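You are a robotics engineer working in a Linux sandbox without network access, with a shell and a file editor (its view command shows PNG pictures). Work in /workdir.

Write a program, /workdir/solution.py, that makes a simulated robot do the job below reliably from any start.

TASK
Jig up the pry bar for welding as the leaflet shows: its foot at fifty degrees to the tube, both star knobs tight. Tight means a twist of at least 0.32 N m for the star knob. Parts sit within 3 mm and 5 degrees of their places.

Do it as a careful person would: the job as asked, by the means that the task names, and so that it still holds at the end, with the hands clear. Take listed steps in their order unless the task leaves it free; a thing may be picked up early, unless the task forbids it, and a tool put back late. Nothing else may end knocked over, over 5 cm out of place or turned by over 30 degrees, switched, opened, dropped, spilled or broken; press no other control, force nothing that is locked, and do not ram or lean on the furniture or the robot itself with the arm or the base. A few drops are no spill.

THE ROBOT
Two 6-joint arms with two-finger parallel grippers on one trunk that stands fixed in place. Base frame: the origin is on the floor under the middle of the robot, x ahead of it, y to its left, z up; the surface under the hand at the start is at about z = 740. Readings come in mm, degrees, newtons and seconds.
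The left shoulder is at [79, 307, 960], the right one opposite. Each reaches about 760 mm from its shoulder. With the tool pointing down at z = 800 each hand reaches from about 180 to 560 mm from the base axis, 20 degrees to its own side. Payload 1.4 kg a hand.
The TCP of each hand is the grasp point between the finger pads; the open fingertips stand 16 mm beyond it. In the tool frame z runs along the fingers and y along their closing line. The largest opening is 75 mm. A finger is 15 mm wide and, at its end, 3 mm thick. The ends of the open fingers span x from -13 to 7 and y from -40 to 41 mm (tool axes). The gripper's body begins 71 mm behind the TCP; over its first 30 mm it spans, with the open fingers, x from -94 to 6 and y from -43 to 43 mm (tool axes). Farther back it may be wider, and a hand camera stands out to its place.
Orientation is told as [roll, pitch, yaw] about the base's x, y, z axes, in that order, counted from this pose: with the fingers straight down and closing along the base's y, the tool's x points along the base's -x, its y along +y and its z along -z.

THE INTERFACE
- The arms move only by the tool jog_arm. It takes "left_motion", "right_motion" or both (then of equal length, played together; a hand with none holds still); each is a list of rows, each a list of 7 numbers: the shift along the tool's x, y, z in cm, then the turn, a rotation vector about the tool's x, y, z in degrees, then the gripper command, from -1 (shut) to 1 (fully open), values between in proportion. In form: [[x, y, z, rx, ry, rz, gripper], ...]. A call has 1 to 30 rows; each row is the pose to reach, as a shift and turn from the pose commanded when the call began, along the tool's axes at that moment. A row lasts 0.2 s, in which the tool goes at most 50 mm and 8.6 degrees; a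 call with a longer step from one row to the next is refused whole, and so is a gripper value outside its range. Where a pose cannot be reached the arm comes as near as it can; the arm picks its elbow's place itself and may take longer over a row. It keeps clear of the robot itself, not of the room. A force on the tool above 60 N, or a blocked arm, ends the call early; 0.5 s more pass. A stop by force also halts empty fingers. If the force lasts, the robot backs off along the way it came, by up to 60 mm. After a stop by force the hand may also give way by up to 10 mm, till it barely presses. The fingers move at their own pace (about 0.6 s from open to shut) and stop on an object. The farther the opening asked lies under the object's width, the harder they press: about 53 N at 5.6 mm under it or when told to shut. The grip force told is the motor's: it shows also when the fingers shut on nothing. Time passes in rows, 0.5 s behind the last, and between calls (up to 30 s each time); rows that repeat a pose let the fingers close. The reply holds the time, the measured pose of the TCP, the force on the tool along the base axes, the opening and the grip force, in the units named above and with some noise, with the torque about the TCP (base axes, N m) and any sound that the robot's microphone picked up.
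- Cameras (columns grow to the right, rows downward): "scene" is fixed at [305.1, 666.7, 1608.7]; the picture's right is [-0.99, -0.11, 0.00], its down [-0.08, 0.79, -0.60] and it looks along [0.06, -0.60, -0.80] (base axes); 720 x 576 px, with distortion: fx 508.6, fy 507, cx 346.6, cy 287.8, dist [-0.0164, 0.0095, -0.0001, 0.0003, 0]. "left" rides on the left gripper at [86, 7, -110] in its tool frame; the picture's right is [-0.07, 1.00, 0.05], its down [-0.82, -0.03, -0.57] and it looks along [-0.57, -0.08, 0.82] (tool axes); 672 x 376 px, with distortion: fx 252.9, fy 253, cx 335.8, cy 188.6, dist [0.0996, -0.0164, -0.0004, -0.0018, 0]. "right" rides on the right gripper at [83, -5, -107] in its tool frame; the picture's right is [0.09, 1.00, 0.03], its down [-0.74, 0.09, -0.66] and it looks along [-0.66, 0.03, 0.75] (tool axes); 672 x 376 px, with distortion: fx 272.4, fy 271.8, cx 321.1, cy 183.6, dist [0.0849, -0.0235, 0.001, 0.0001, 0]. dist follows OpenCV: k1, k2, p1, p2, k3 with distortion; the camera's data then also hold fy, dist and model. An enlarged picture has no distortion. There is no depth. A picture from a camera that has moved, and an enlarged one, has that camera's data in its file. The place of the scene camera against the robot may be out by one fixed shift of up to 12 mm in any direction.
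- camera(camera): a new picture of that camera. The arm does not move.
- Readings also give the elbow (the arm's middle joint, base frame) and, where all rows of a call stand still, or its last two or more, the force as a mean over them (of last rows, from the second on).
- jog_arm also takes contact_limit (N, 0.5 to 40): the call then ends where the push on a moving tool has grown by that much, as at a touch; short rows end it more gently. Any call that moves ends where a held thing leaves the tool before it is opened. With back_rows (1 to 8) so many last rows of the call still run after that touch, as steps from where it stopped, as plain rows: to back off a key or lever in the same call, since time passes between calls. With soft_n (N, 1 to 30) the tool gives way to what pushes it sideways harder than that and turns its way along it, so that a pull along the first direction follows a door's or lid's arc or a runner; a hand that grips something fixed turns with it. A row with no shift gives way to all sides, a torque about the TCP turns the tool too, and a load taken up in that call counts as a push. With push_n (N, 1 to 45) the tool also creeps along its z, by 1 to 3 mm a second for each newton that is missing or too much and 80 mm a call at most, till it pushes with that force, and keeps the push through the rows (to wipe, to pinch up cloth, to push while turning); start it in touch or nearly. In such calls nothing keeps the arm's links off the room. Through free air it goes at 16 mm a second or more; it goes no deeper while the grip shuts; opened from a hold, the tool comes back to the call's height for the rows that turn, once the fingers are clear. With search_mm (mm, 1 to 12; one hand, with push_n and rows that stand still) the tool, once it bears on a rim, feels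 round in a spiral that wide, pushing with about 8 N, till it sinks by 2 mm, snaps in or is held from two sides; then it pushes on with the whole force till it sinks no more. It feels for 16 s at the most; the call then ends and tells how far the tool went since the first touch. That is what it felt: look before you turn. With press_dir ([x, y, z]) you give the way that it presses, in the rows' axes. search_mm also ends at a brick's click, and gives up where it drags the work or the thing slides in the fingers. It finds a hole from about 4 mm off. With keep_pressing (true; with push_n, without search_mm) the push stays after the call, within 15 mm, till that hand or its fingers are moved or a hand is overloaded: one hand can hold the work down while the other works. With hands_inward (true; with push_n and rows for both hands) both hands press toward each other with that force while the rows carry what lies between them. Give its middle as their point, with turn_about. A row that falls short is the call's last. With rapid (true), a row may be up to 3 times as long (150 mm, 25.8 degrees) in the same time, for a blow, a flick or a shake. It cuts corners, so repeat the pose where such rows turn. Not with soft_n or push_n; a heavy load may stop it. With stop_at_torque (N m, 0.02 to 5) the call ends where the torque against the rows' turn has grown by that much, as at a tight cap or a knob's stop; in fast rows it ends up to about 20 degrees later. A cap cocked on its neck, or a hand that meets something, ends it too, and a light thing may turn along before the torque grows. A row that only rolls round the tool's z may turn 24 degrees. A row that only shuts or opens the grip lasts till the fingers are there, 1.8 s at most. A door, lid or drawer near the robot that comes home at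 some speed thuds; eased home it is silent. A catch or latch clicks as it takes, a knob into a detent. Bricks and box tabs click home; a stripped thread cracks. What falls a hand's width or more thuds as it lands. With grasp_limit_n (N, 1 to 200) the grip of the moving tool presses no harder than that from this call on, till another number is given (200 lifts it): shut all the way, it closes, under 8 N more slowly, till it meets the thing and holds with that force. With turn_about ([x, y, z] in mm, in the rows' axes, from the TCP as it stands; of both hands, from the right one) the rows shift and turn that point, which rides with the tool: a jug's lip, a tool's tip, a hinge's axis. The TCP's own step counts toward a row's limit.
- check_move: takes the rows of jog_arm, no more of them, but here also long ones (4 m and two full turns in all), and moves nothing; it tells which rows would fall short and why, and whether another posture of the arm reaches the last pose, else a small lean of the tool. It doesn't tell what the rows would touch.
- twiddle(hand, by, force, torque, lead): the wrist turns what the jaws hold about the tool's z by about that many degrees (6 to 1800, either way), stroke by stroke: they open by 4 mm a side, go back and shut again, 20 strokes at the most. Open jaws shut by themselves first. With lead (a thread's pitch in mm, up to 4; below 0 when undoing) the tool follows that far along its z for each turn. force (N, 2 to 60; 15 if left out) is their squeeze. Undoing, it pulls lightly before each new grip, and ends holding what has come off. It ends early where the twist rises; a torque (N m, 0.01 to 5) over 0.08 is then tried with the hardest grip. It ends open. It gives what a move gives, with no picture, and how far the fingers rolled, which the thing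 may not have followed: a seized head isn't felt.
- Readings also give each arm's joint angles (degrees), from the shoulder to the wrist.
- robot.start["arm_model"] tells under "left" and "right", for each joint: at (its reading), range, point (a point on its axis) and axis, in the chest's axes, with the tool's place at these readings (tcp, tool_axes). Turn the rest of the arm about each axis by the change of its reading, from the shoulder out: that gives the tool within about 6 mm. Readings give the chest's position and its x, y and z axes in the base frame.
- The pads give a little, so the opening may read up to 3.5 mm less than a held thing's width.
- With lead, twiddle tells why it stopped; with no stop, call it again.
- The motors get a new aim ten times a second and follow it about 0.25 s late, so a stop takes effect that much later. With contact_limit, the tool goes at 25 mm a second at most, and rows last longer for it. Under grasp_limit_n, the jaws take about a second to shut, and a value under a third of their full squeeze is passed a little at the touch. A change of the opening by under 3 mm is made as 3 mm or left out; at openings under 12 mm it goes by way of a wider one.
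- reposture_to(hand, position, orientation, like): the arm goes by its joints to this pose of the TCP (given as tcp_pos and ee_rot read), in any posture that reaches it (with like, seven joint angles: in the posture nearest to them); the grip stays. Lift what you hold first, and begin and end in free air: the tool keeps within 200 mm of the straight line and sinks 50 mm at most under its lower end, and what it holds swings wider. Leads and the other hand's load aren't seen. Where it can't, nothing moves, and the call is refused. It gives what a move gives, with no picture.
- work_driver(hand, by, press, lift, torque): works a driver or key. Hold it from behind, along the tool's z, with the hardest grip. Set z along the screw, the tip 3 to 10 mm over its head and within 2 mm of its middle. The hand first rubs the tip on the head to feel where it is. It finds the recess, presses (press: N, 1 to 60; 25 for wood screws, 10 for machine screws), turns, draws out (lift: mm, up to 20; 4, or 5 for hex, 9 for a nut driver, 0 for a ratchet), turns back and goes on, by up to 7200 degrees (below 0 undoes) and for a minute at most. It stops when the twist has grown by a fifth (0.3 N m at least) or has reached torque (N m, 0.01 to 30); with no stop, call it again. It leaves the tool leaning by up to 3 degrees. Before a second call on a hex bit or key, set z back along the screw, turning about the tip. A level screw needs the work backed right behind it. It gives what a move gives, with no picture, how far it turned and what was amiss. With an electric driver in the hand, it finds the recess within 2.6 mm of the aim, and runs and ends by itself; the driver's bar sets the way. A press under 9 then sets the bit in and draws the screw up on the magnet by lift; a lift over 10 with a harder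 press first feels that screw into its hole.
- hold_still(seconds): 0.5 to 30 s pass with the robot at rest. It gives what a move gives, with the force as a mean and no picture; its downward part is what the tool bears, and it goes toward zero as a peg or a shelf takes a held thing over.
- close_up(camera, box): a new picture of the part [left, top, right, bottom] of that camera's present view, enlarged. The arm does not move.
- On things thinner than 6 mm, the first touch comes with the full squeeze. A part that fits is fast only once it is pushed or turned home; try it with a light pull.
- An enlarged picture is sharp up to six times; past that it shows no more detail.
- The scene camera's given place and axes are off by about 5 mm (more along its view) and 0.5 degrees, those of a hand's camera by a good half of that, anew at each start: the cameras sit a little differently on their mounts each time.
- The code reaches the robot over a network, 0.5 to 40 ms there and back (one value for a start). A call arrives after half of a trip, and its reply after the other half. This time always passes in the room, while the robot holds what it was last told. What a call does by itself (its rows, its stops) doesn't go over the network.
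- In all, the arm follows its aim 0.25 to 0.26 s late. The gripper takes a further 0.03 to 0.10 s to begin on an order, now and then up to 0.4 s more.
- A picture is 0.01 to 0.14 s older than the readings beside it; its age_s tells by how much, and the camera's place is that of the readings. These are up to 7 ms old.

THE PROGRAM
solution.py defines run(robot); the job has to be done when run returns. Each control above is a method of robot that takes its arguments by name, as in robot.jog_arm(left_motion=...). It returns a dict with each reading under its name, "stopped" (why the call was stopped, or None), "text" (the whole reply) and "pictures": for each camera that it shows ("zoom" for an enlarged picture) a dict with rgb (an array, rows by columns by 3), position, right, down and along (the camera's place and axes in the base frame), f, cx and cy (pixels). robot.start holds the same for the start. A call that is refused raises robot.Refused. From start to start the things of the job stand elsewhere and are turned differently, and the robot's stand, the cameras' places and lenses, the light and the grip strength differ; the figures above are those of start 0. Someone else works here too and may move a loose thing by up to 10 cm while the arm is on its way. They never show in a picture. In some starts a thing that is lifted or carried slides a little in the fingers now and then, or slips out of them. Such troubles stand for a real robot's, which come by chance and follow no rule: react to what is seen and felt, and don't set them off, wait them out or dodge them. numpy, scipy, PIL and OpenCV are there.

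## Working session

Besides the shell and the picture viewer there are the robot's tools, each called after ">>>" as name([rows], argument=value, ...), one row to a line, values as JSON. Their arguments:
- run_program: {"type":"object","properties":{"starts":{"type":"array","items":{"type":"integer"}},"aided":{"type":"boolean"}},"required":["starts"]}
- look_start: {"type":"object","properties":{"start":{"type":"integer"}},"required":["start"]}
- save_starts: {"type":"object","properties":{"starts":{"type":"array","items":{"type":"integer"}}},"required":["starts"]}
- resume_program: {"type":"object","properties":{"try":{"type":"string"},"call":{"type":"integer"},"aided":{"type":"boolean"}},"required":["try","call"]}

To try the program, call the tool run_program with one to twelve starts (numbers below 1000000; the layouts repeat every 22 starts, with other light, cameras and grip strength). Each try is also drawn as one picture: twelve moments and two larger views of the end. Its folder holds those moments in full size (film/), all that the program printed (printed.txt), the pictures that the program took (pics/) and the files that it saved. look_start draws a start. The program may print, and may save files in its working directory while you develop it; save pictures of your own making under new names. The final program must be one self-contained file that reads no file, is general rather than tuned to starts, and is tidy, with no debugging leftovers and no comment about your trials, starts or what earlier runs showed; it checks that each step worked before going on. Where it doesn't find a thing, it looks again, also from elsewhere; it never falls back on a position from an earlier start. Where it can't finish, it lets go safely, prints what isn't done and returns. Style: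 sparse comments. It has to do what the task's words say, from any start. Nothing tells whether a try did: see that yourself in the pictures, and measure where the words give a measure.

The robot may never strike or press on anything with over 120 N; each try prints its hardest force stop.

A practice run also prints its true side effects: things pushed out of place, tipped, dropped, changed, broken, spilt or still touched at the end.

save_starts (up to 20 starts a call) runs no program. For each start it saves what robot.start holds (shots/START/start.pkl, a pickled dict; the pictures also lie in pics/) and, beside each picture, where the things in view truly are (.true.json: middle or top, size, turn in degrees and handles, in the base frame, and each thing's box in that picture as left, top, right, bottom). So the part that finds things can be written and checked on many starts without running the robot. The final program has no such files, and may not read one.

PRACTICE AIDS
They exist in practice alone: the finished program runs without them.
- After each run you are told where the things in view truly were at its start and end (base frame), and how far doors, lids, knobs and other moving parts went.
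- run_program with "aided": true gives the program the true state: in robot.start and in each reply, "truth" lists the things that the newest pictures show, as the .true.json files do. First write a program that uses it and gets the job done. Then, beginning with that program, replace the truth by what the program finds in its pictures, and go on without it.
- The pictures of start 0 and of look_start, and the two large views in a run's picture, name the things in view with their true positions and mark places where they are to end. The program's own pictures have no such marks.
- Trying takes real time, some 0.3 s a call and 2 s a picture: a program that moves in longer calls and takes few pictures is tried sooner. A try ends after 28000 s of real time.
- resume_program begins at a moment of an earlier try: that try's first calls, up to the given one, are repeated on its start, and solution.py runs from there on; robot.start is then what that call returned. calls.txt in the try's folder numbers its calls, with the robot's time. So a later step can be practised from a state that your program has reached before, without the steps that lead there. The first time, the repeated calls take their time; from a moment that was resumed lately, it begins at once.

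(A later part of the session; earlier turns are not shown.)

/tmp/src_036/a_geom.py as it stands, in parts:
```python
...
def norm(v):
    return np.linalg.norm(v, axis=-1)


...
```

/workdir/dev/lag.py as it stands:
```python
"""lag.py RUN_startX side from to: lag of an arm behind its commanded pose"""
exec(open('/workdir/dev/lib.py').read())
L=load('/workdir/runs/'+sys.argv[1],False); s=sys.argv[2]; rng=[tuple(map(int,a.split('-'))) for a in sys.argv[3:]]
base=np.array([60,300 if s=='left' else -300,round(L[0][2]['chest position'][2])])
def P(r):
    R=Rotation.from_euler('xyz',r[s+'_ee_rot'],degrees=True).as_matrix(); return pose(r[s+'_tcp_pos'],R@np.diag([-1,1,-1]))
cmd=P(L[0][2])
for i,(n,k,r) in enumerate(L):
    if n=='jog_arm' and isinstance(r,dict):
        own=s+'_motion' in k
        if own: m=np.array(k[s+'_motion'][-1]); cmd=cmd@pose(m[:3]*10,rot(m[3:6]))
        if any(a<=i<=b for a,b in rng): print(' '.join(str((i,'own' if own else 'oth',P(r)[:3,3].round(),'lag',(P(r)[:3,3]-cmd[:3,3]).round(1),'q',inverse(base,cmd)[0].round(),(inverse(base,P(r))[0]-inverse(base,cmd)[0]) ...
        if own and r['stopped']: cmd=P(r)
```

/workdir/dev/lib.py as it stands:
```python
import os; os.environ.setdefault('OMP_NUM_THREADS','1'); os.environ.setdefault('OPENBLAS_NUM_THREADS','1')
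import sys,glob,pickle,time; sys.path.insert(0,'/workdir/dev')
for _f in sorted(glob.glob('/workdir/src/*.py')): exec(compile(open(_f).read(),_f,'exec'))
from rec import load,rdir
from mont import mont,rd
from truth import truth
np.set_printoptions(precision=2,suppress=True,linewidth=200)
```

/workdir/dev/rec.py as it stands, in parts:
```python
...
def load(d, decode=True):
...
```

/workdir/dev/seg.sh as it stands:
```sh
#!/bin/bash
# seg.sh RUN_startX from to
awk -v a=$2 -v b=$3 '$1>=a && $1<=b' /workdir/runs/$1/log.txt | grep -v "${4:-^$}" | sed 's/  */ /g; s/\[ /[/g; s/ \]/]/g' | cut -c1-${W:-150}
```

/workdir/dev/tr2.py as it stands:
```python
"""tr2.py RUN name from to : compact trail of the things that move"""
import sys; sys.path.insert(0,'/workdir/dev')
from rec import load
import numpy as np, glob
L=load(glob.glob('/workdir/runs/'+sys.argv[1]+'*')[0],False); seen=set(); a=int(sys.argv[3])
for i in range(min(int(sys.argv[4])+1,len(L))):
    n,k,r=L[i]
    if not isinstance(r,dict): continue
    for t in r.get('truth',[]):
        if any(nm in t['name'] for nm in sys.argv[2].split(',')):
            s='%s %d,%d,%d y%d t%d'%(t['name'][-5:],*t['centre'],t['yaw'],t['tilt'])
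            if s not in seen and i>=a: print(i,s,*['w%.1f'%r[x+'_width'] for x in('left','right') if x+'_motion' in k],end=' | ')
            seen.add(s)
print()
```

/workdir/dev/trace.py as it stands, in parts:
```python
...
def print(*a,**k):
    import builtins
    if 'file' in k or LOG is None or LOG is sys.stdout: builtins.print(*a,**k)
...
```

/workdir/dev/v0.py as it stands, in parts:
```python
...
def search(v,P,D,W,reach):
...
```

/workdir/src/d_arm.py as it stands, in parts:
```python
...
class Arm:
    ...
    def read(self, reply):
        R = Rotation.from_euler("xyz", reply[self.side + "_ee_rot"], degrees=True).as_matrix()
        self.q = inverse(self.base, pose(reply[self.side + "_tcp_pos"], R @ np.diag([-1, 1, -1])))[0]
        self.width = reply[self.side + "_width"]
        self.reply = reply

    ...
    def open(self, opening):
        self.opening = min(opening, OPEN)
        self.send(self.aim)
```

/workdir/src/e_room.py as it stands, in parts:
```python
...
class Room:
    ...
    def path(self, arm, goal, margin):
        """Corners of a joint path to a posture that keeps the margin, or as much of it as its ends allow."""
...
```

View /tmp/m.png

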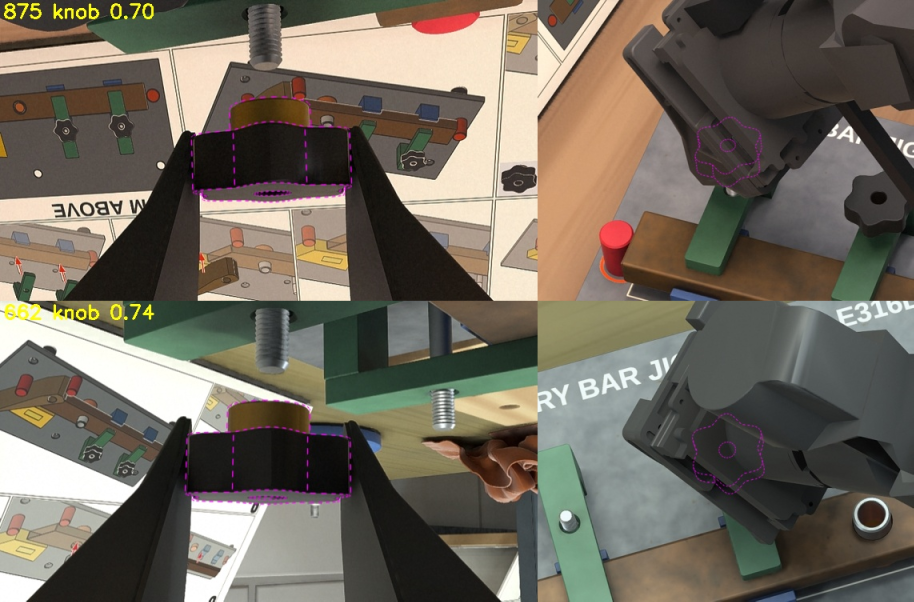

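```bash
cd /workdir/dev && cat > kb.py <<'E'
import sys,re,glob,numpy as np; sys.path.insert(0,'/workdir/dev')
from rec import load
kind=sys.argv[1]; name={'knob':'knob','sleeve':'sleeve','pin':'pin','chill':'chill','saddle':'saddle','strap':'strap'}[kind]
rows=[]
for d in sorted(glob.glob('/workdir/runs/03[789]_*')+glob.glob('/workdir/runs/04*')):
    try: lines=open(d+'/log.txt').read().split('\n'); L=load(d,False)
    except Exception: continue
    pl=[t for t in L[0][2].get('truth',[]) if t['name']=='jig plate']
    if not pl: continue
    pl=pl[0]; a=np.radians(pl['yaw']); R=np.array([[np.cos(a),-np.sin(a),0],[np.sin(a),np.cos(a),0],[0,0,1]])
    cur=None
    for l in lines:
        m=re.search(r'seat (\w+) (\w+) lean (\d+)',l)
        if m: cur=m.groups() if m.group(1)==kind else None; E=None
        if cur and ' see '+kind in l: sup=re.search(r'\[(.*?)\]',l).group(1)
        if cur and ' aimed ' in l and 'E[' in l:
            n=int(l.split()[0]); E=R@np.array(list(map(float,re.search(r'E\[(.*?)\]',l).group(1).split())))
            i=max(i for i in range(n+1) if L[i][0]=='close_up' and L[i][1]['camera']==cur[1]); p=L[i][2]['pictures']['zoom']
            j=max(i for i in range(n+1) if L[i][0]=='jog_arm'); ray=np.array(L[j][2][cur[1]+'_tcp_pos'])-p['position']; ray/=np.linalg.norm(ray)
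        if cur and ' lowered ' in l and E is not None:
            off=np.array(list(map(float,re.search(r'\[(.*?)\]',l).group(1).split())))
            rows.append((int(cur[2]),d[-12:],round(pl['size'][0]/400,2),sup,round(E@ray,1),round(np.hypot(*E[:2]),1),l.count('/'),round(np.hypot(*off[:2]),1),off[2])); cur=None
for r in sorted(rows): print(*r,sep=' ',end=' | ')
E
python3 kb.py knob | sed 's/_start/_/g'
```

```text
0 /037_57 0.96 0.7 0.6 -1.3 1.3 4 0.8 1.2 | 0 /037_67 0.99 0.7 0.7 -1.3 0.9 4 1.0 0.8 | 0 /037_75 0.96 0.8 0.7 -0.3 0.9 4 0.5 1.1 | 0 /037_87 0.96 0.7 0.  -0.8 1.2 4 0.5 0.4 | 0 /037_87 0.96 0.7 0.7 0.4 0.8 4 0.2 -0.3 | 0 /038_50 0.96 0.7 0.7 0.3 0.8 4 0.8 -0.6 | 0 /038_68 0.96 0.7 0.7 -1.9 1.9 4 1.4 -0.5 | 0 /038_68 0.96 0.8 0.8 -0.5 1.1 4 0.6 0.2 | 0 /038_72 0.96 0.8 0.8 -0.2 0.7 5 0.5 -0.4 | 0 /038_73 0.93 0.8 0.8 -0.4 0.8 6 0.8 1.4 | 0 /038_76 0.97 0.7 0.8 0.2 0.7 5 0.7 -1.6 | 0 /038_76 0.97 0.8 0.  -0.2 0.9 5 0.9 0.4 | 0 /038_79 0.96 0.8 0.  -1.2 0.7 4 1.8 1.0 | 0 /038_79 0.96 0.8 0.  -1.0 0.9 5 0.6 1.3 | 0 /039_99 1.0 0.8 0.7 0.8 1.0 5 0.6 0.3 | 0 039_109 0.96 0.7 0.7 0.1 0.8 5 0.4 -0.4 | 0 039_109 0.96 0.7 0.7 0.4 1.3 4 0.7 -0.9 | 1 /037_67 0.99 0.7 0.7 -0.8 1.3 4 0.5 -0.3 | 1 /037_69 0.97 0.7 0.7 -1.3 0.9 4 0.4 1.1 | 1 /037_85 1.06 0.8 0.  -0.0 0.8 4 0.6 -1.0 | 13 /038_50 0.96 0.7 0.8 -2.9 0.8 3 0.4 1.4 | 13 /039_64 0.99 0.8 0.  -0.7 1.6 4 0.6 0.5 | 14 /037_57 0.96 0.7 0.  -2.4 1.7 5 1.3 1.3 | 14 /037_85 1.06 0.8 0.8 -0.3 0.8 4 0.6 -0.9 | 14 /039_88 0.94 0.8 0.  -0.0 0.5 3 0.8 -0.4 | 15 /037_44 0.94 0.8 0.  0.3 1.1 4 0.2 -1.4 | 15 /038_72 0.96 0.8 0.7 -0.5 0.5 3 0.5 -1.3 | 16 /038_86 0.99 0.8 0.8 -0.2 0.9 4 0.7 1.0 | 17 /038_77 1.0 0.7 0.  2.5 0.4 4 0.6 1.5 | 21 /039_82 1.0 0.8 0.7 -0.3 1.1 5 0.4 0.3 | 25 /038_77 1.0 0.8 0.  3.8 0.9 5 0.8 0.3 | 26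 /039_99 1.0 0.8 0.8 1.5 1.0 4 1.1 0.9 | 27 /038_71 0.93 0.8 0.  4.6 2.4 5 0.1 1.1 | 29 /039_80 0.95 0.7 0.8 0.5 0.7 5 0.4 -1.1 | 29 /039_93 0.93 0.8 0.  0.4 0.6 5 1.3 1.0 | 30 /037_44 0.94 0.6 0.7 -0.6 0.2 5 1.8 -0.5 | 30 /037_58 0.95 0.6 0.  -1.9 1.7 4 0.5 -0.4 | 30 /037_69 0.97 0.7 0.7 0.3 1.0 4 1.0 0.9 | 30 /037_70 0.92 0.7 0.  -1.2 1.6 4 0.4 -0.3 | 30 /037_74 0.96 0.7 0.7 0.5 1.0 4 0.3 0.9 | 30 /038_71 0.93 0.6 0.7 -0.3 0.6 4 0.6 1.4 | 30 /038_73 0.93 0.8 0.8 -1.5 1.4 4 1.3 1.2 | 30 /039_82 1.0 0.7 0.6 -0.6 0.6 4 0.8 -0.4 | 30 /039_88 0.94 0.8 0.7 -0.4 0.2 4 1.3 -0.5 | 31 /037_75 0.96 0.8 0.8 0.9 0.9 3 0.5 0.7 | 31 /038_81 1.03 0.8 0.7 -0.3 0.7 4 1.5 0.8 | 34 /038_71 0.93 0.8 0.  -0.0 1.5 5 0.8 0.9 | 44 /037_74 0.96 0.7 0.  -2.0 1.9 6 2.5 0.7 | 44 /038_71 0.93 0.8 0.7 0.1 0.9 3 0.3 -0.0 | 44 /039_80 0.95 0.8 0.7 -0.9 1.0 4 0.7 -0.7 | 44 /039_84 1.03 0.8 0.8 -0.7 0.6 4 1.1 1.5 | 44 039_106 1.03 0.7 0.  -2.4 2.7 7 2.7 2.7 | 44 039_106 1.03 0.8 0.8 -0.0 0.2 5 0.9 1.4 | 45 /037_58 0.95 0.8 0.  -1.1 1.0 4 0.9 -1.3 | 45 /037_70 0.92 0.7 0.8 0.1 0.9 4 0.5 -0.4 | 45 /038_81 1.03 0.8 0.7 0.6 0.7 4 1.4 1.7 | 45 /038_86 0.99 0.8 0.8 -0.9 0.8 4 0.4 0.4 | 45 /039_64 0.99 0.7 0.  -2.1 2.2 7 1.6 0.6 | 45 /039_84 1.03 0.8 0.8 -0.9 1.0 4 0.5 1.4 | 45 /039_93 0.93 0.7 0.  -3.0 3.3 5 8.6 1.7 | 45 039_100 0.97 0.8 0.  -3.3 3.3 6 6.7 0.8 | 45 039_100 0.97 0.8 0.  0.4 0.7 4 1.0 -0.0 | 57 039_100 0.97 0.7 0.8 -1.9 0.8 7 1.3 1.7 | 
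```

```bash
cd /workdir && python3 - <<'E'
import glob,re,numpy as np,collections
D=collections.defaultdict(list)
for d in sorted(glob.glob('runs/03[789]_*')):
    try: lines=open(d+'/log.txt').read().split('\n')
    except: continue
    cur=None
    for l in lines:
        m=re.search(r'seat (\w+) ',l)
        if m: cur=m.group(1)
        if 'PUT ASIDE' in l or ' pick ' in l: cur=None
        if cur and ' lowered ' in l:
            off=np.array(list(map(float,re.search(r'\[(.*?)\]',l).group(1).split())))
            if off[2]<3.5: D[cur].append((round(float(np.hypot(*off[:2])),1),d[5:8]+'_'+d[14:]+':'+l.split()[0]))
for k,v in D.items(): print(k,len(v),*['%s %s'%x for x in sorted(v)[-6:]],sep=' | ')
E
dev/seg.sh 039_start97 270 380 ' jig ' | cut -c1-190 | head -40; python3 dev/tr2.py 039_start97 'pin' 278 380 | cut -c1-1800
```

```text
saddle | 68 | 1.0 037_69:165 | 1.0 039_64:126 | 1.2 038_64:241 | 1.3 038_73:220 | 1.6 038_50:172 | 2.5 037_74:184
chill | 35 | 1.1 038_68:222 | 1.3 037_58:130 | 1.8 038_71:123 | 1.8 039_88:167 | 1.9 038_73:260 | 2.5 039_64:165
pin | 99 | 1.5 039_84:375 | 1.7 038_71:379 | 1.8 038_79:292 | 2.0 038_71:343 | 2.1 037_57:356 | 32.6 039_97:362
block | 31 | 0.9 037_58:436 | 1.0 038_81:489 | 1.1 037_57:391 | 1.1 038_50:393 | 1.1 038_73:476 | 1.8 037_74:457
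tube | 31 | 1.2 037_67:408 | 1.4 038_76:641 | 1.4 038_81:644 | 1.7 038_68:418 | 2.3 039_106:487 | 3.4 039_82:518
sleeve | 32 | 1.1 037_67:466 | 1.1 038_73:574 | 1.1 039_99:537 | 1.4 039_100:466 | 1.6 039_82:561 | 2.1 038_71:578
foot | 109 | 3.0 039_99:662 | 3.2 039_80:686 | 3.4 037_67:579 | 3.8 037_67:583 | 4.2 039_99:631 | 9.3 037_70:571
strap | 59 | 1.0 037_58:837 | 1.0 038_76:884 | 1.3 037_69:648 | 1.4 039_109:567 | 1.6 038_76:836 | 1.8 037_85:645
knob | 63 | 1.8 037_44:918 | 1.8 038_79:785 | 2.5 037_74:819 | 2.7 039_106:940 | 6.7 039_100:674 | 8.6 039_93:890
 271 370 see pin r 0.73 [0.7 0.9] d [-0.5 0.2 1.7] [0.4 0.2 -0.2] sc 0.4 S E[0.2 0.6 -0.4] t1/0
 275 371 see pin r 0.71 [0.7 0.8] d [-0.1 0. 0.2] [0.1 0.2 0.] sc 0.4 S E[0.3 0.5 0.1] t1/0
 279 374 aimed [-0.4 -0.2 16.9] [0. 0.1 0.2] E[-0.2 -0.1 -0.5] t0/1
 286 381 > r stopped in row 3 (right hand): the held thing left the tool; the commanded pose is now the measured one
 287 382 TROUBLE the pin is not where it was
 307 420 LOOKED [476. -29. 790.] 114 missing []
 308 420 pick pin right cost 1.1 lean 14 [471. -118. 768.] [-2. -0. 24.] [0.3 0. -1.]
 312 431 see pin r 0.67 [0.7 0.7] d [0.4 0.4 -1.8] [-0.3 -0.5 -0.4] sc 3.7 L E[0.5 -0.5 0.9] t0/0
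 315 432 see pin r 0.59 [0.6 0.6] d [-0.4 1.1 0.7] [0.1 0.7 -0.1] sc 4.1 L E[-0.7 -0.7 0.2] t1/0
 317 435 grasped 18.2 of 19.3 [-0.7 0.2 -1.2]
 320 436 see pin r 0.52 [0.6 0.5] d [-1.8 0.1 0.4] [1. 1.2 3.5] sc 1.7 L E[-0.8 1.2 1.2] t2/1
 320 436 seat pin right lean 15
 324 441 see pin r 0.63 [0.6 0.8] d [-0.1 0.1 0.2] [0.5 -0.5 0.1] sc 0.1 S E[0.5 -0.1 -0.3] t3/3
 328 443 see pin r 0.61 [0.6 0.8] d [-0. -0.2 0.1] [-0.2 0.2 0.2] sc 0.1 S E[0.2 0.3 0.] t3/4
 339 451 aimed [1.3 14.6 26.5] [9.5 -0.1 2.3] E[-0.5 -0.1 -6.1] t9/8
 341 453 > r stopped in row 2 (right hand): the arm was blocked (hand on something outside); the commanded pose is now the 
 362 473 lowered 25.3/35.8 29.0/-0.3 23.8/-1.9 22.5/0.3 21.5/2.7 20.7/5.3 20.0/8.0 19.0/10.5 18.3/13.2 17.6/16.0 16.2/18.0 13.4/18.7 10.5/19.2 9.8/21.
 363 474 > r stopped in row 1 (right hand): the force on the tool passed its limit at 76 N (the readings are from after the
 365 475 NOJIG r 0.40 250 [2.7 -2.4 15.6] [0.2 0.9 0.2]
 367 475 TROUBLE the pin is not where it was
 379 493 see pin r 0.70 [0.8 0.7 0.6 0.7] d [1.7 -0.1 -13.6] [-5.4 -0.6 24.9] sc 0.1 S E[0.1 -0.1 0.] t1/0
 379 493 MISFIT pin 32.8 mm 0.5 deg [20. -22.8 12.4] E[0.1 -0.1 0.] t1/0
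 379 493 TROUBLE the pin sits 32.8 mm and 0.5 degrees off
 380 493 pick pin left cost 1.1 lean 14 [452. -49. 794.] [2. -0. 24.] [-0.3 0. -1.]
278 p pin 487,-31,782 y51 t1 w17.9 | 280 p pin 486,-31,779 y51 t1 w17.9 | 281 p pin 487,-30,778 y51 t1 w17.9 | 282 p pin 488,-30,776 y51 t1 w17.9 | 283 p pin 487,-30,772 y51 t1 w17.9 | 284 p pin 487,-31,770 y51 t1 w17.9 | 285 p pin 487,-30,768 y50 t1 w17.9 | 286 p pin 487,-31,765 y57 t0 w0.0 | 318 p pin 481,-119,775 y115 t1 w18.2 | 321 p pin 488,-29,766 y57 t7 w18.2 | 321 p pin 480,-39,798 y20 t3 w18.2 | 325 p pin 487,-30,765 y57 t0 w18.2 | 325 p pin 478,-42,796 y20 t4 w18.2 | 331 p pin 487,-30,765 y58 t0 w18.2 | 331 p pin 478,-42,796 y22 t2 w18.2 | 333 p pin 488,-30,765 y58 t0 w18.2 | 333 p pin 479,-42,796 y22 t3 w18.2 | 335 p pin 480,-42,796 y25 t5 w18.2 | 337 p pin 480,-42,796 y26 t7 w18.2 | 339 p pin 480,-42,797 y26 t8 w18.2 | 341 p pin 488,-30,765 y60 t5 w18.2 | 341 p pin 472,-47,784 y26 t11 w18.2 | 342 p pin 488,-30,766 y59 t7 w18.2 | 342 p pin 473,-46,784 y26 t10 w18.2 | 343 p pin 488,-29,766 y58 t7 w18.2 | 343 p pin 470,-46,778 y26 t10 w18.2 | 344 p pin 488,-30,765 y58 t6 w18.2 | 344 p pin 470,-46,778 y26 t9 w18.2 | 345 p pin 488,-30,765 y58 t5 w18.2 | 346 p pin 488,-30,765 y58 t4 w18.2 | 346 p pin 469,-46,778 y26 t8 w18.2 | 350 p pin 469,-46,778 y26 t7 w18.2 | 351 p pin 470,-46,778 y26 t7 w18.2 | 355 p pin 489,-30,765 y58 t6 w18.6 | 355 p pin 470,-47,778 y27 t7 w18.6 | 356 p pin 489,-30,766 y58 t7 w18.2 | 361 p pin 470,-47,778 y27 t8 w18.2 | 363 p pin 488,-30,765 y58 t2 w27.7 | 363 p pin 465,-51,777 y27 t0 w27.7 | 364 p pin 487,-30,765 y56 t0 w28.1 | 364 p pin 465,-51,777 y28 t0 w28.1 | 368 p pin 465,-51,777 y23 t0 w28.1 | 
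```

```bash
cd /workdir && dev/seg.sh 039_start97 485 562 ' jig ' | cut -c1-190 | head -40; python3 dev/tr2.py 039_start97 'angle' 485 562 | cut -c1-900; python3 dev/lag.py 039_start97 left 516-530 | cut -c1-150; ls runs/039_start97/o | awk -F_ '$1>=505 && $1<=530'; ls runs/039_start97/cp | tail -5
```

```text
 485 600 grasped 38.0 of 39.0 [-0.7 -2.6 -3.5]
 489 602 see block r 0.80 [0.8 0.8] d [0.2 -0.3 2.6] [-0.5 -0.5 0.4] sc 3.9 L E[0.8 0.4 -0.5] t23/23
 489 602 hand over from right
 496 614 see block r 0.83 [0.8 0.8] d [0.5 0. 2.] [-1. 1.6 0.2] sc 4.1 L E[-0.4 1.4 1.4] t89/88
 500 619 see block l 0.77 [0.8 0.8] d [-0.7 1.8 0.8] [0.3 0.5 -0.6] sc 5.0 L E[-0.2 0.7 -0.7] t88/88
 504 622 see block l 0.80 [0.8 0.8] d [1.7 0.5 0.9] [-0.1 0.1 0.1] sc 7.4 L E[1.2 -0.6 -0.2] t88/88
 508 627 grasped 35.3 of 37.3 [0.4 -0.8 0.2]
 512 629 see block l 0.78 [0.7 0.9] d [-0.3 -0. -0.6] [-0.3 -0.3 0.1] sc 6.4 L E[0.3 -0.4 -0.1] t89/89
 512 629 hand over from left
 518 640 see block l 0.77 [0.8 0.8] d [0.1 -0.3 0.3] [0.3 0.4 -0.5] sc 6.8 L E[2.1 -0.9 0.9] t98/98
 522 643 see block r 0.75 [0.7 0.8] d [-1.5 -0.2 1.6] [0.1 0.1 0.2] sc 3.5 L E[0.9 0.8 0.1] t98/98
 525 645 see block r 0.76 [0.8 0.7] d [1.4 -0.4 1.4] [-0. 0.1 -0.] sc 3.1 L E[-0.7 -0.3 0.] t98/98
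 529 649 TROUBLE something keeps the fingers from the block
 529 649 hand over from left
 534 656 see block l 0.79 [0.8 0.8] d [0.4 0.1 0.] [0. 0.8 0.4] sc 8.9 L E[1.5 -1.2 0.7] t97/97
 538 662 see block r 0.79 [0.8 0.8] d [-0.9 -0.3 2.6] [0.2 0.2 0.4] sc 4.2 L E[-0.6 0.6 0.2] t97/97
 541 663 see block r 0.80 [0.8 0.8] d [0.4 1.2 0.5] [0. 0. 0.] sc 5.0 L E[-1.1 0.6 1.5] t97/97
 545 668 TROUBLE something keeps the fingers from the block
 545 668 hand over from left
 550 674 see block l 0.76 [0.8 0.7] d [-0.4 -0.2 1.3] [-0.2 3.1 0.3] sc 3.9 L E[1.2 -0.7 1.2] t119/119
 554 679 see block r 0.73 [0.8 0.7] d [-1.7 1.2 -0.2] [0.2 -0.1 0.1] sc 5.0 L E[1.7 0.1 -0.6] t119/119
 557 680 see block r 0.76 [0.8 0.7] d [0.7 -1. 1.5] [0.4 -0.1 -0.1] sc 2.3 L E[0.2 -0.9 -0.1] t119/119
 560 684 TROUBLE something keeps the fingers from the block
 560 684 PUT ASIDE
 560 684 TROUBLE there is no place to lay the block down
 560 684 hand over from left
485 block 342,-311,746 y98 t24 w38.0 | 486 block 341,-310,753 y98 t24 w38.0 | 487 block 343,-310,761 y97 t23 w38.0 | 490 block 470,-190,801 y9 t29 w38.0 | 491 block 501,-74,839 y-14 t88 w38.0 | 492 block 500,-73,835 y-14 t88 w38.0 | 493 block 502,-72,845 y-13 t88 w38.0 | 494 block 500,-71,853 y-12 t88 w38.0 | 508 block 499,-71,852 y-12 t88 w35.3 | 509 block 499,-71,851 y-12 t89 w47.9 | 513 block 498,-44,890 y-44 t124 w35.3 | 514 block 533,-63,990 y-145 t100 w35.3 | 515 block 533,-63,992 y-145 t99 w35.3 | 516 block 529,-66,995 y-146 t98 w35.3 | 527 block 529,-67,996 y-144 t98 w65.0 | 529 block 525,-70,993 y-146 t99 w65.0 | 531 block 534,-96,902 y-156 t97 w35.3 | 543 block 534,-95,903 y-152 t97 w65.0 | 544 block 533,-97,902 y-152 t97 w65.0 | 545 block 529,-100,897 y-153 t98 w65.0 | 546 block 460,-87,944 y-72 t120 w35.3 | 548 block 455,-89,949 y-72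 t119 w35.3 | 562 block 418,-109,908 y-136 
516 own [ 529. -68. 1009.] lag [ 3.8 1.2 -7.7] q [-26. 40. 102. -59. 61. 73.] [ 0.3 0.3 -0.8 3.1 0.3 0.3] [3.8 -0.5 -0.9] 35.3
519 oth [ 528. -68. 1009.] lag [ 3.6 1.2 -8.1] q [-26. 40. 102. -59. 61. 73.] [ 0.3 0.3 -0.8 3.4 0.4 0.4] [3.7 -1.4 -2.1] 35.3
520 oth [ 528. -68. 1008.] lag [ 3.6 1.2 -8.2] q [-26. 40. 102. -59. 61. 73.] [ 0.3 0.3 -0.8 3.4 0.4 0.4] [2.8 -1.7 -2.1] 35.3
523 oth [ 528. -68. 1009.] lag [ 3.6 1.2 -8.1] q [-26. 40. 102. -59. 61. 73.] [ 0.3 0.3 -0.8 3.4 0.4 0.4] [3.3 -1.1 -2.2] 35.3
526 oth [ 528. -68. 1008.] lag [ 3.6 1.2 -8.2] q [-26. 40. 102. -59. 61. 73.] [ 0.3 0.3 -0.8 3.4 0.4 0.4] [2.7 -1.0 -2.7] 35.3
527 oth [ 528. -68. 1010.] lag [ 3.5 1.4 -7.2] q [-26. 40. 102. -59. 61. 73.] [ 0.3 0.3 -0.7 2.8 0.4 0.3] [2.7 -1.8 -2.6] 35.3
528 oth [ 528. -68. 1010.] lag [ 3.4 1.3 -7.2] q [-26. 40. 102. -59. 61. 73.] [ 0.3 0.3 -0.7 2.8 0.3 0.4] [2.7 -0.5 -2.4] 35.3
529 oth [ 526. -69. 1006.] lag [ 1.6 0.4 -10.6] q [-26. 40. 102. -59. 61. 73.] [ 0.2 0.3 -0.6 3.5 0.6 -0. ] [0.4 -1.0 -2.7] 35.3
530 oth [ 527. -68. 1006.] lag [ 1.7 0.5 -10.3] q [-26. 40. 102. -59. 61. 73.] [ 0.2 0.2 -0.6 3.6 0.6 -0.1] [1.6 -0.8 -2.3] 35.3
0512_block.jpg
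0518_block.jpg
0522_block.jpg
0525_block.jpg
0512.pkl
0529.pkl
0545.pkl
0560.pkl
0577.pkl
```

```bash
cd /workdir && python3 dev/lag.py 039_start97 right 523-529 539-545 555-560 | cut -c1-150; python3 dev/mont.py /tmp/m.png 1 0.8 runs/039_start97/o/0525_block.jpg runs/039_start97/o/0557_block.jpg && echo ok; sed -n '/def partners/,/def routes/p' src/g_plan.py
```

```text
523 own [ 533. -105. 988.] lag [ -3.2 -2.2 -11.7] q [ 3. 45. 90. -32. -78. 89.] [-0.2 1.3 2.5 -7. -0.1 3.3] [-4.4 -0.8 0.8] 65.0
526 own [ 533. -104. 987.] lag [ -1.9 -2.3 -12.1] q [ 3. 45. 90. -32. -78. 89.] [-0.3 1.5 2.1 -6.7 -0.1 3.2] [-3.8 -0.6 1.1] 65.0
527 own [543. -72. 985.] lag [ 2.2 -1.7 -12.1] q [ 7. 47. 88. -35. -74. 92.] [-0.2 1.3 2. -5.4 1.5 2.7] [0.8 -0.4 0.7] 65.0
528 own [542. -72. 985.] lag [ 1.3 -1.6 -11.9] q [ 7. 47. 88. -35. -74. 92.] [-0.2 1.2 2. -5.2 1.2 2.6] [-1.2 -0.7 0.8] 65.0
529 own [ 533. -118. 972.] lag [ 0.6 -2. -15.2] q [ 1. 45. 94. -37. -78. 90.] [-0.2 2.2 1.3 -5.7 0.4 2.7] [6.4 1.3 -3.0] 65.0
539 own [ 532. -135. 889.] lag [ -2.4 -0.8 -16.5] q [ -1. 58. 101. -73. -72. 99.] [-0.1 3. -0.2 -3.4 0.2 1.1] [-3.3 -1.3 -0.7] 65.0
542 own [ 532. -135. 891.] lag [ -2.1 -1.4 -16.2] q [ -1. 58. 101. -73. -72. 99.] [-0.2 2.9 -0.3 -3.4 0.2 1.1] [1.0 -0.3 -2.8] 65.0
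543 own [ 552. -110. 894.] lag [ 6.6 -5.6 -14.3] q [ 3. 59. 97. -71. -68. 99.] [-0.5 2.7 -0.3 -3.1 2.5 1.9] [-3.4 -1.8 1.5] 65.0
544 own [ 547. -106. 894.] lag [ 1.5 -1.9 -14.2] q [ 3. 59. 97. -71. -68. 99.] [-0.2 2.7 -0.3 -3. 1.1 1.6] [-0.3 -0.1 -0.9] 65.0
545 own [ 529. -148. 876.] lag [ -0.6 -0.2 -15.9] q [ -2. 60. 102. -77. -72. 101.] [-0. 3.3 -0.7 -3.7 0.7 1.6] [2.5 -0.2 -1.9] 65.0
555 own [ 448. -127. 920.] lag [ -0.6 -0.6 -14.2] q [ 0. 46. 93. 57. -78. 80.] [-0.1 1.6 0.9 -2.7 -0.1 0.4] [-3.7 0.9 0.4] 65.0
558 own [442. -95. 915.] lag [ -0.1 -0.3 -14.2] q [ 5. 43. 100. 38. -79. 96.] [-0. 1.6 1.4 -4.4 -0.2 1.8] [-3.5 1.2 1.8] 65.0
559 own [442. -95. 915.] lag [ -0. -0.2 -14. ] q [ 5. 43. 100. 38. -79. 96.] [-0. 1.4 1.7 -5.2 -0.2 2.3] [2.5 -1.7 -1.4] 65.0
560 own [ 449. -138. 911.] lag [ -0.8 1.2 -12.3] q [ -2. 49. 91. 62. -77. 75.] [ 0.2 1.8 0.8 -2.6 -1.1 0.3] [-5.5 3.1 2.8] 65.0
ok
    def partners(self, arm, hold, others):
        """What it costs to join a hold with each of the other hand's, and that hand's grip in doing so."""
        taker = arm.partner
        grips = self.symmetry[:, None] @ np.array([other.grip for other in others])
        widths = np.array([other.width for other in others]) + PLAY
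        local = inv(hold.grip) @ grips
        s, g = np.nonzero(local[..., 2, 2] < 0.6)
        cost = np.full(grips.shape[:2], np.inf)
        cost[s, g] = 4 + shortfall(slack(taker, local[s, g], widths[g], jaws(hold.width + 3) + arm.fittings), 6, 2.5, 0.5)
        return cost.min(0), grips[cost.argmin(0), np.arange(len(others))]

    def meeting(self, arm, grip, other_grip):
        """A pose in the air, low over the work, at which both hands can have these grips on the part."""
        room, hands = self.room, ((arm, grip), (arm.partner, other_grip))
        spots = room.rng.uniform((300, -150, room.bench + 90), (540, 200, room.bench + 280), (12000, 3))
        R = Rotation.from_quat(room.rng.normal(size=(len(spots), 4))).as_matrix()
        poses = pose(spots - R @ self.shape.centre, R)
        for hand, held in hands:
            poses = poses[inverse(hand.base, poses @ held)[1] > 4]
        if not len(poses):
            return None
        q, margin = zip(*[hand.joints(np.array([poses @ held, backed(poses @ held, 60)]), 2) for hand, held in hands])
        centres = apply(poses, [self.shape.centre])[:, 0]
        cost = shortfall(np.min(margin, (0, 1)), 18, 8, 3) + centres[:, 2] / 60 + norm(centres - room.plate.centre) / 100
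        cost += sum(np.maximum((poses @ held)[:, 2, 2], 0) for _, held in hands)
        cost += shortfall(90 - np.abs(q)[..., 4].max((0, 1)), 40, 12, 8)
        obstacles = room.standing() + room.trunk
        for i in np.argsort(cost)[:min(80, np.isfinite(cost).sum())]:
            if obstacles.distance(apply(poses[i], self.shape.skin)).min() > 30 and all(
                    room.clearance(hand, q[k][:, i], obstacles).min() > 25
                    and room.clearance(hand, q[k][:, i], hand.partner.body(q[1 - k][0, i]), hand=False).min() > 20
                    for k, (hand, _) in enumerate(hands)):
                return poses[i]
        return None

    def extended(self, route, others):
        """The routes that go on from this one by handing the part over."""
        arm, hold = route.legs[-1]
        costs, grips = self.partners(arm, hold, others) if others else ((), ())
        return [Route(route.cost + cost + other.cost, route.legs + [(arm.partner, other._replace(grip=grip))])
                for cost, grip, other in zip(costs, grips, others) if cost < np.inf]

    def routes(self, starts, ends):
```

View /tmp/m.png

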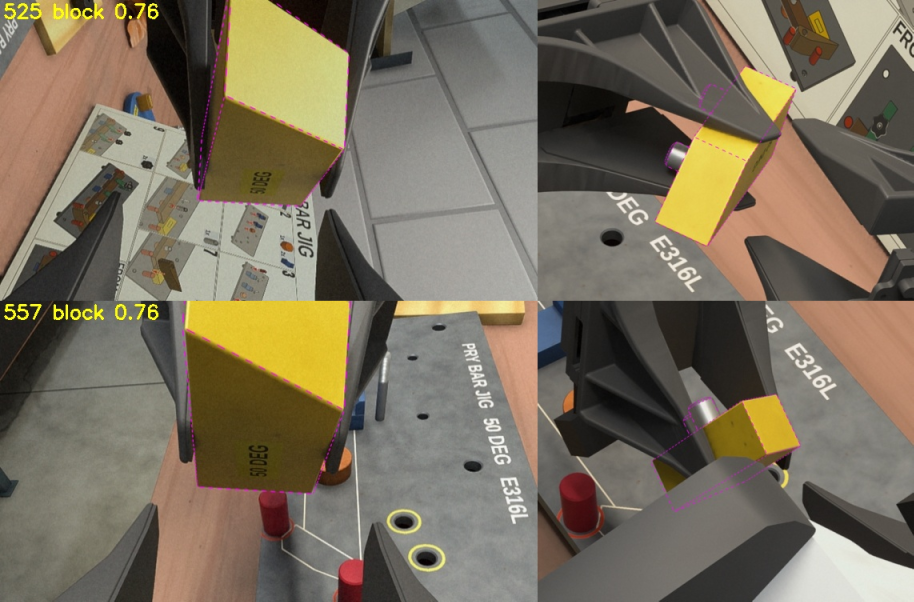

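```bash
cd /workdir && python3 dev/lag.py 039_start97 right 286-290 308-311 338-345 360-372 478-484 | grep own | cut -c1-150; python3 - <<'E'
import sys; sys.path.insert(0,'/workdir/dev')
from rec import load
L=load('/workdir/runs/039_start97',False)
for i in (286,341,363): print(i,[l for l in L[i][2]['text'].split('\n') if l.startswith('stopped')])
E
dev/seg.sh 039_start97 362 362 | cut -c1-400
```

```text
286 own [485. -20. 818.] lag [-0.2 -0.9 7. ] q [ 28. 52. 69. 52. -2. 101.] [-0. -0.8 -0.2 0.8 0.2 -0.7] [-7.0 -3.7 -0.2] 0.0
287 own [485. -20. 818.] lag [0.1 0.1 0. ] q [ 28. 52. 68. 53. -2. 100.] [ 0. 0. -0.1 0. 0. 0. ] [-5.1 -2.5 0.8] 0.0
288 own [ 196. -514. 972.] lag [0.7 2. 0.3] q [-59. -40. 144. 27. 0. 6.] [ 0.3 -0.1 -0.2 0.6 -0.1 0.2] [1.2 -1.4 3.4] 0.0
309 own [ 196. -515. 971.] lag [ 0.3 1.7 -0.7] q [-59. -40. 144. 27. 0. 6.] [ 0.4 -0.2 0.1 0.2 0.2 0.2] [1.0 -1.9 3.0] 44.1
310 own [ 467. -124. 844.] lag [-0.2 1.6 0.3] q [ 22. 35. 89. 37. -8. -17.] [ 0.3 0.2 -0.4 0.3 0.3 0.4] [-6.7 -2.9 0.3] 44.1
339 own [482. -22. 794.] lag [-49.9 -62.2 29.3] q [35. 76. 33. 59. 10. 91.] [-0.5 -3.6 -0.8 20.6 6.2 -4.3] [-13.7 -14.0 54.4] 18.2
340 own [479. -22. 792.] lag [-50.9 -63.9 29.6] q [35. 73. 40. 54. 10. 91.] [-0.4 -3.3 -1.8 22.1 6.8 -4.6] [-8.6 -10.8 58.2] 18.2
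341 own [473. -30. 795.] lag [-56. -72.3 34.5] q [35. 71. 44. 50. 9. 92.] [-0.4 -1.6 -6.5 28.1 8.1 -5.7] [-0.1 -1.3 1.3] 18.2
342 own [474. -28. 795.] lag [ 1.4 1.5 -0.1] q [34. 69. 38. 78. 17. 86.] [-0. 0. -0.1 -0.4 -0.2 0. ] [-1.1 -1.2 2.4] 18.2
343 own [471. -28. 790.] lag [-0.4 1. -1.8] q [34. 67. 42. 75. 17. 86.] [-0. 1.1 -1.7 1.1 -0.5 0.2] [8.4 5.8 1.5] 18.2
344 own [469. -29. 788.] lag [-1.8 -0.5 0.2] q [34. 66. 46. 72. 17. 86.] [ 0. 0.3 -0.5 0.8 -0.1 0. ] [6.3 4.6 6.0] 18.2
345 own [467. -29. 787.] lag [-2.3 -1.6 2.5] q [34. 64. 49. 69. 16. 86.] [ 0.1 0.4 -1.2 1.9 0.3 0.1] [5.7 3.2 10.2] 18.2
360 own [461. -33. 765.] lag [-14.4 -14.8 31.2] q [34. 67. 56. 56. 14. 87.] [ 0.2 -2.3 -2.6 9.9 2. -1.1] [-10.9 -8.1 48.8] 18.2
361 own [461. -34. 764.] lag [-15. -15.6 34.1] q [34. 68. 56. 56. 14. 87.] [ 0.2 -2.5 -2.9 10.6 2. -1.1] [-14.2 -9.0 52.7] 18.2
362 own [461. -34. 765.] lag [-15.4 -16.2 35. ] q [34. 68. 55. 56. 14. 87.] [ 0.2 -2.8 -2.5 10.5 2. -1.1] [-11.5 -7.8 52.9] 18.2
363 own [456. -38. 774.] lag [-20.1 -20.6 44.8] q [34. 68. 55. 56. 14. 87.] [ 0.2 -2.9 -4.4 14.3 2.5 -1.7] [2.7 2.3 17.4] 27.7
364 own [459. -28. 794.] lag [ 0. -1.7 -13. ] q [35. 67. 39. 80. 17. 86.] [-0.2 -0.1 3.1 -3.1 0. -0.1] [-7.5 -5.9 0.5] 28.1
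368 own [ 189. -456. 923.] lag [ -2.7 1.7 -16.5] q [-55. -28. 136. 49. 0. 25.] [-0.2 0.4 3.4 -3. 0.2 0.2] [3.0 -0.8 1.3] 28.1
371 own [440. -71. 857.] lag [ -0.8 -0.7 -11.3] q [ 34. 30. 93. 39. -6. -60.] [-0.2 0.5 2. -2.8 -0.3 0.8] [-3.8 -2.5 0.7] 28.1
478 own [ 360. -340. 768.] lag [ -2.7 1.1 -14. ] q [ -3. 37. 104. 57. -7. -96.] [-0. 1.6 1.2 -2.7 -0.4 0.6] [3.7 0.2 3.3] 47.1
481 own [ 360. -340. 768.] lag [ -3.1 0.9 -14.6] q [ -3. 37. 104. 57. -6. -95.] [-0.2 1.5 1.5 -3. -0.6 0.2] [-2.6 -0.5 3.0] 47.1
482 own [ 356. -340. 763.] lag [-0.7 -0.5 -4.1] q [ -3. 38. 107. 53. -6. -95.] [ 0.2 0.6 0.3 -0.9 0.6 0.8] [3.8 3.3 27.4] 46.7
483 own [ 356. -340. 764.] lag [-1.2 -0.8 -6.7] q [ -3. 38. 106. 54. -7. -95.] [ 0.4 1. 0.4 -1.4 1. 1.3] [3.3 2.1 21.2] 46.7
484 own [ 357. -340. 766.] lag [-0.8 -1.5 -8.2] q [ -3. 38. 106. 55. -7. -96.] [ 0.3 1.1 0.5 -1.8 1. 1. ] [5.4 2.3 16.4] 46.7
286 ['stopped in row 3 (right hand): the held thing left the tool; the commanded pose is now the measured one']
341 ['stopped in row 2 (right hand): the arm was blocked (hand on something outside); the commanded pose is now the measured one']
363 ['stopped in row 1 (right hand): the force on the tool passed its limit at 76 N (the readings are from after the stop); the commanded pose is now the measured one']
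 362 473 lowered 25.3/35.8 29.0/-0.3 23.8/-1.9 22.5/0.3 21.5/2.7 20.7/5.3 20.0/8.0 19.0/10.5 18.3/13.2 17.6/16.0 16.2/18.0 13.4/18.7 10.5/19.2 9.8/21.
```

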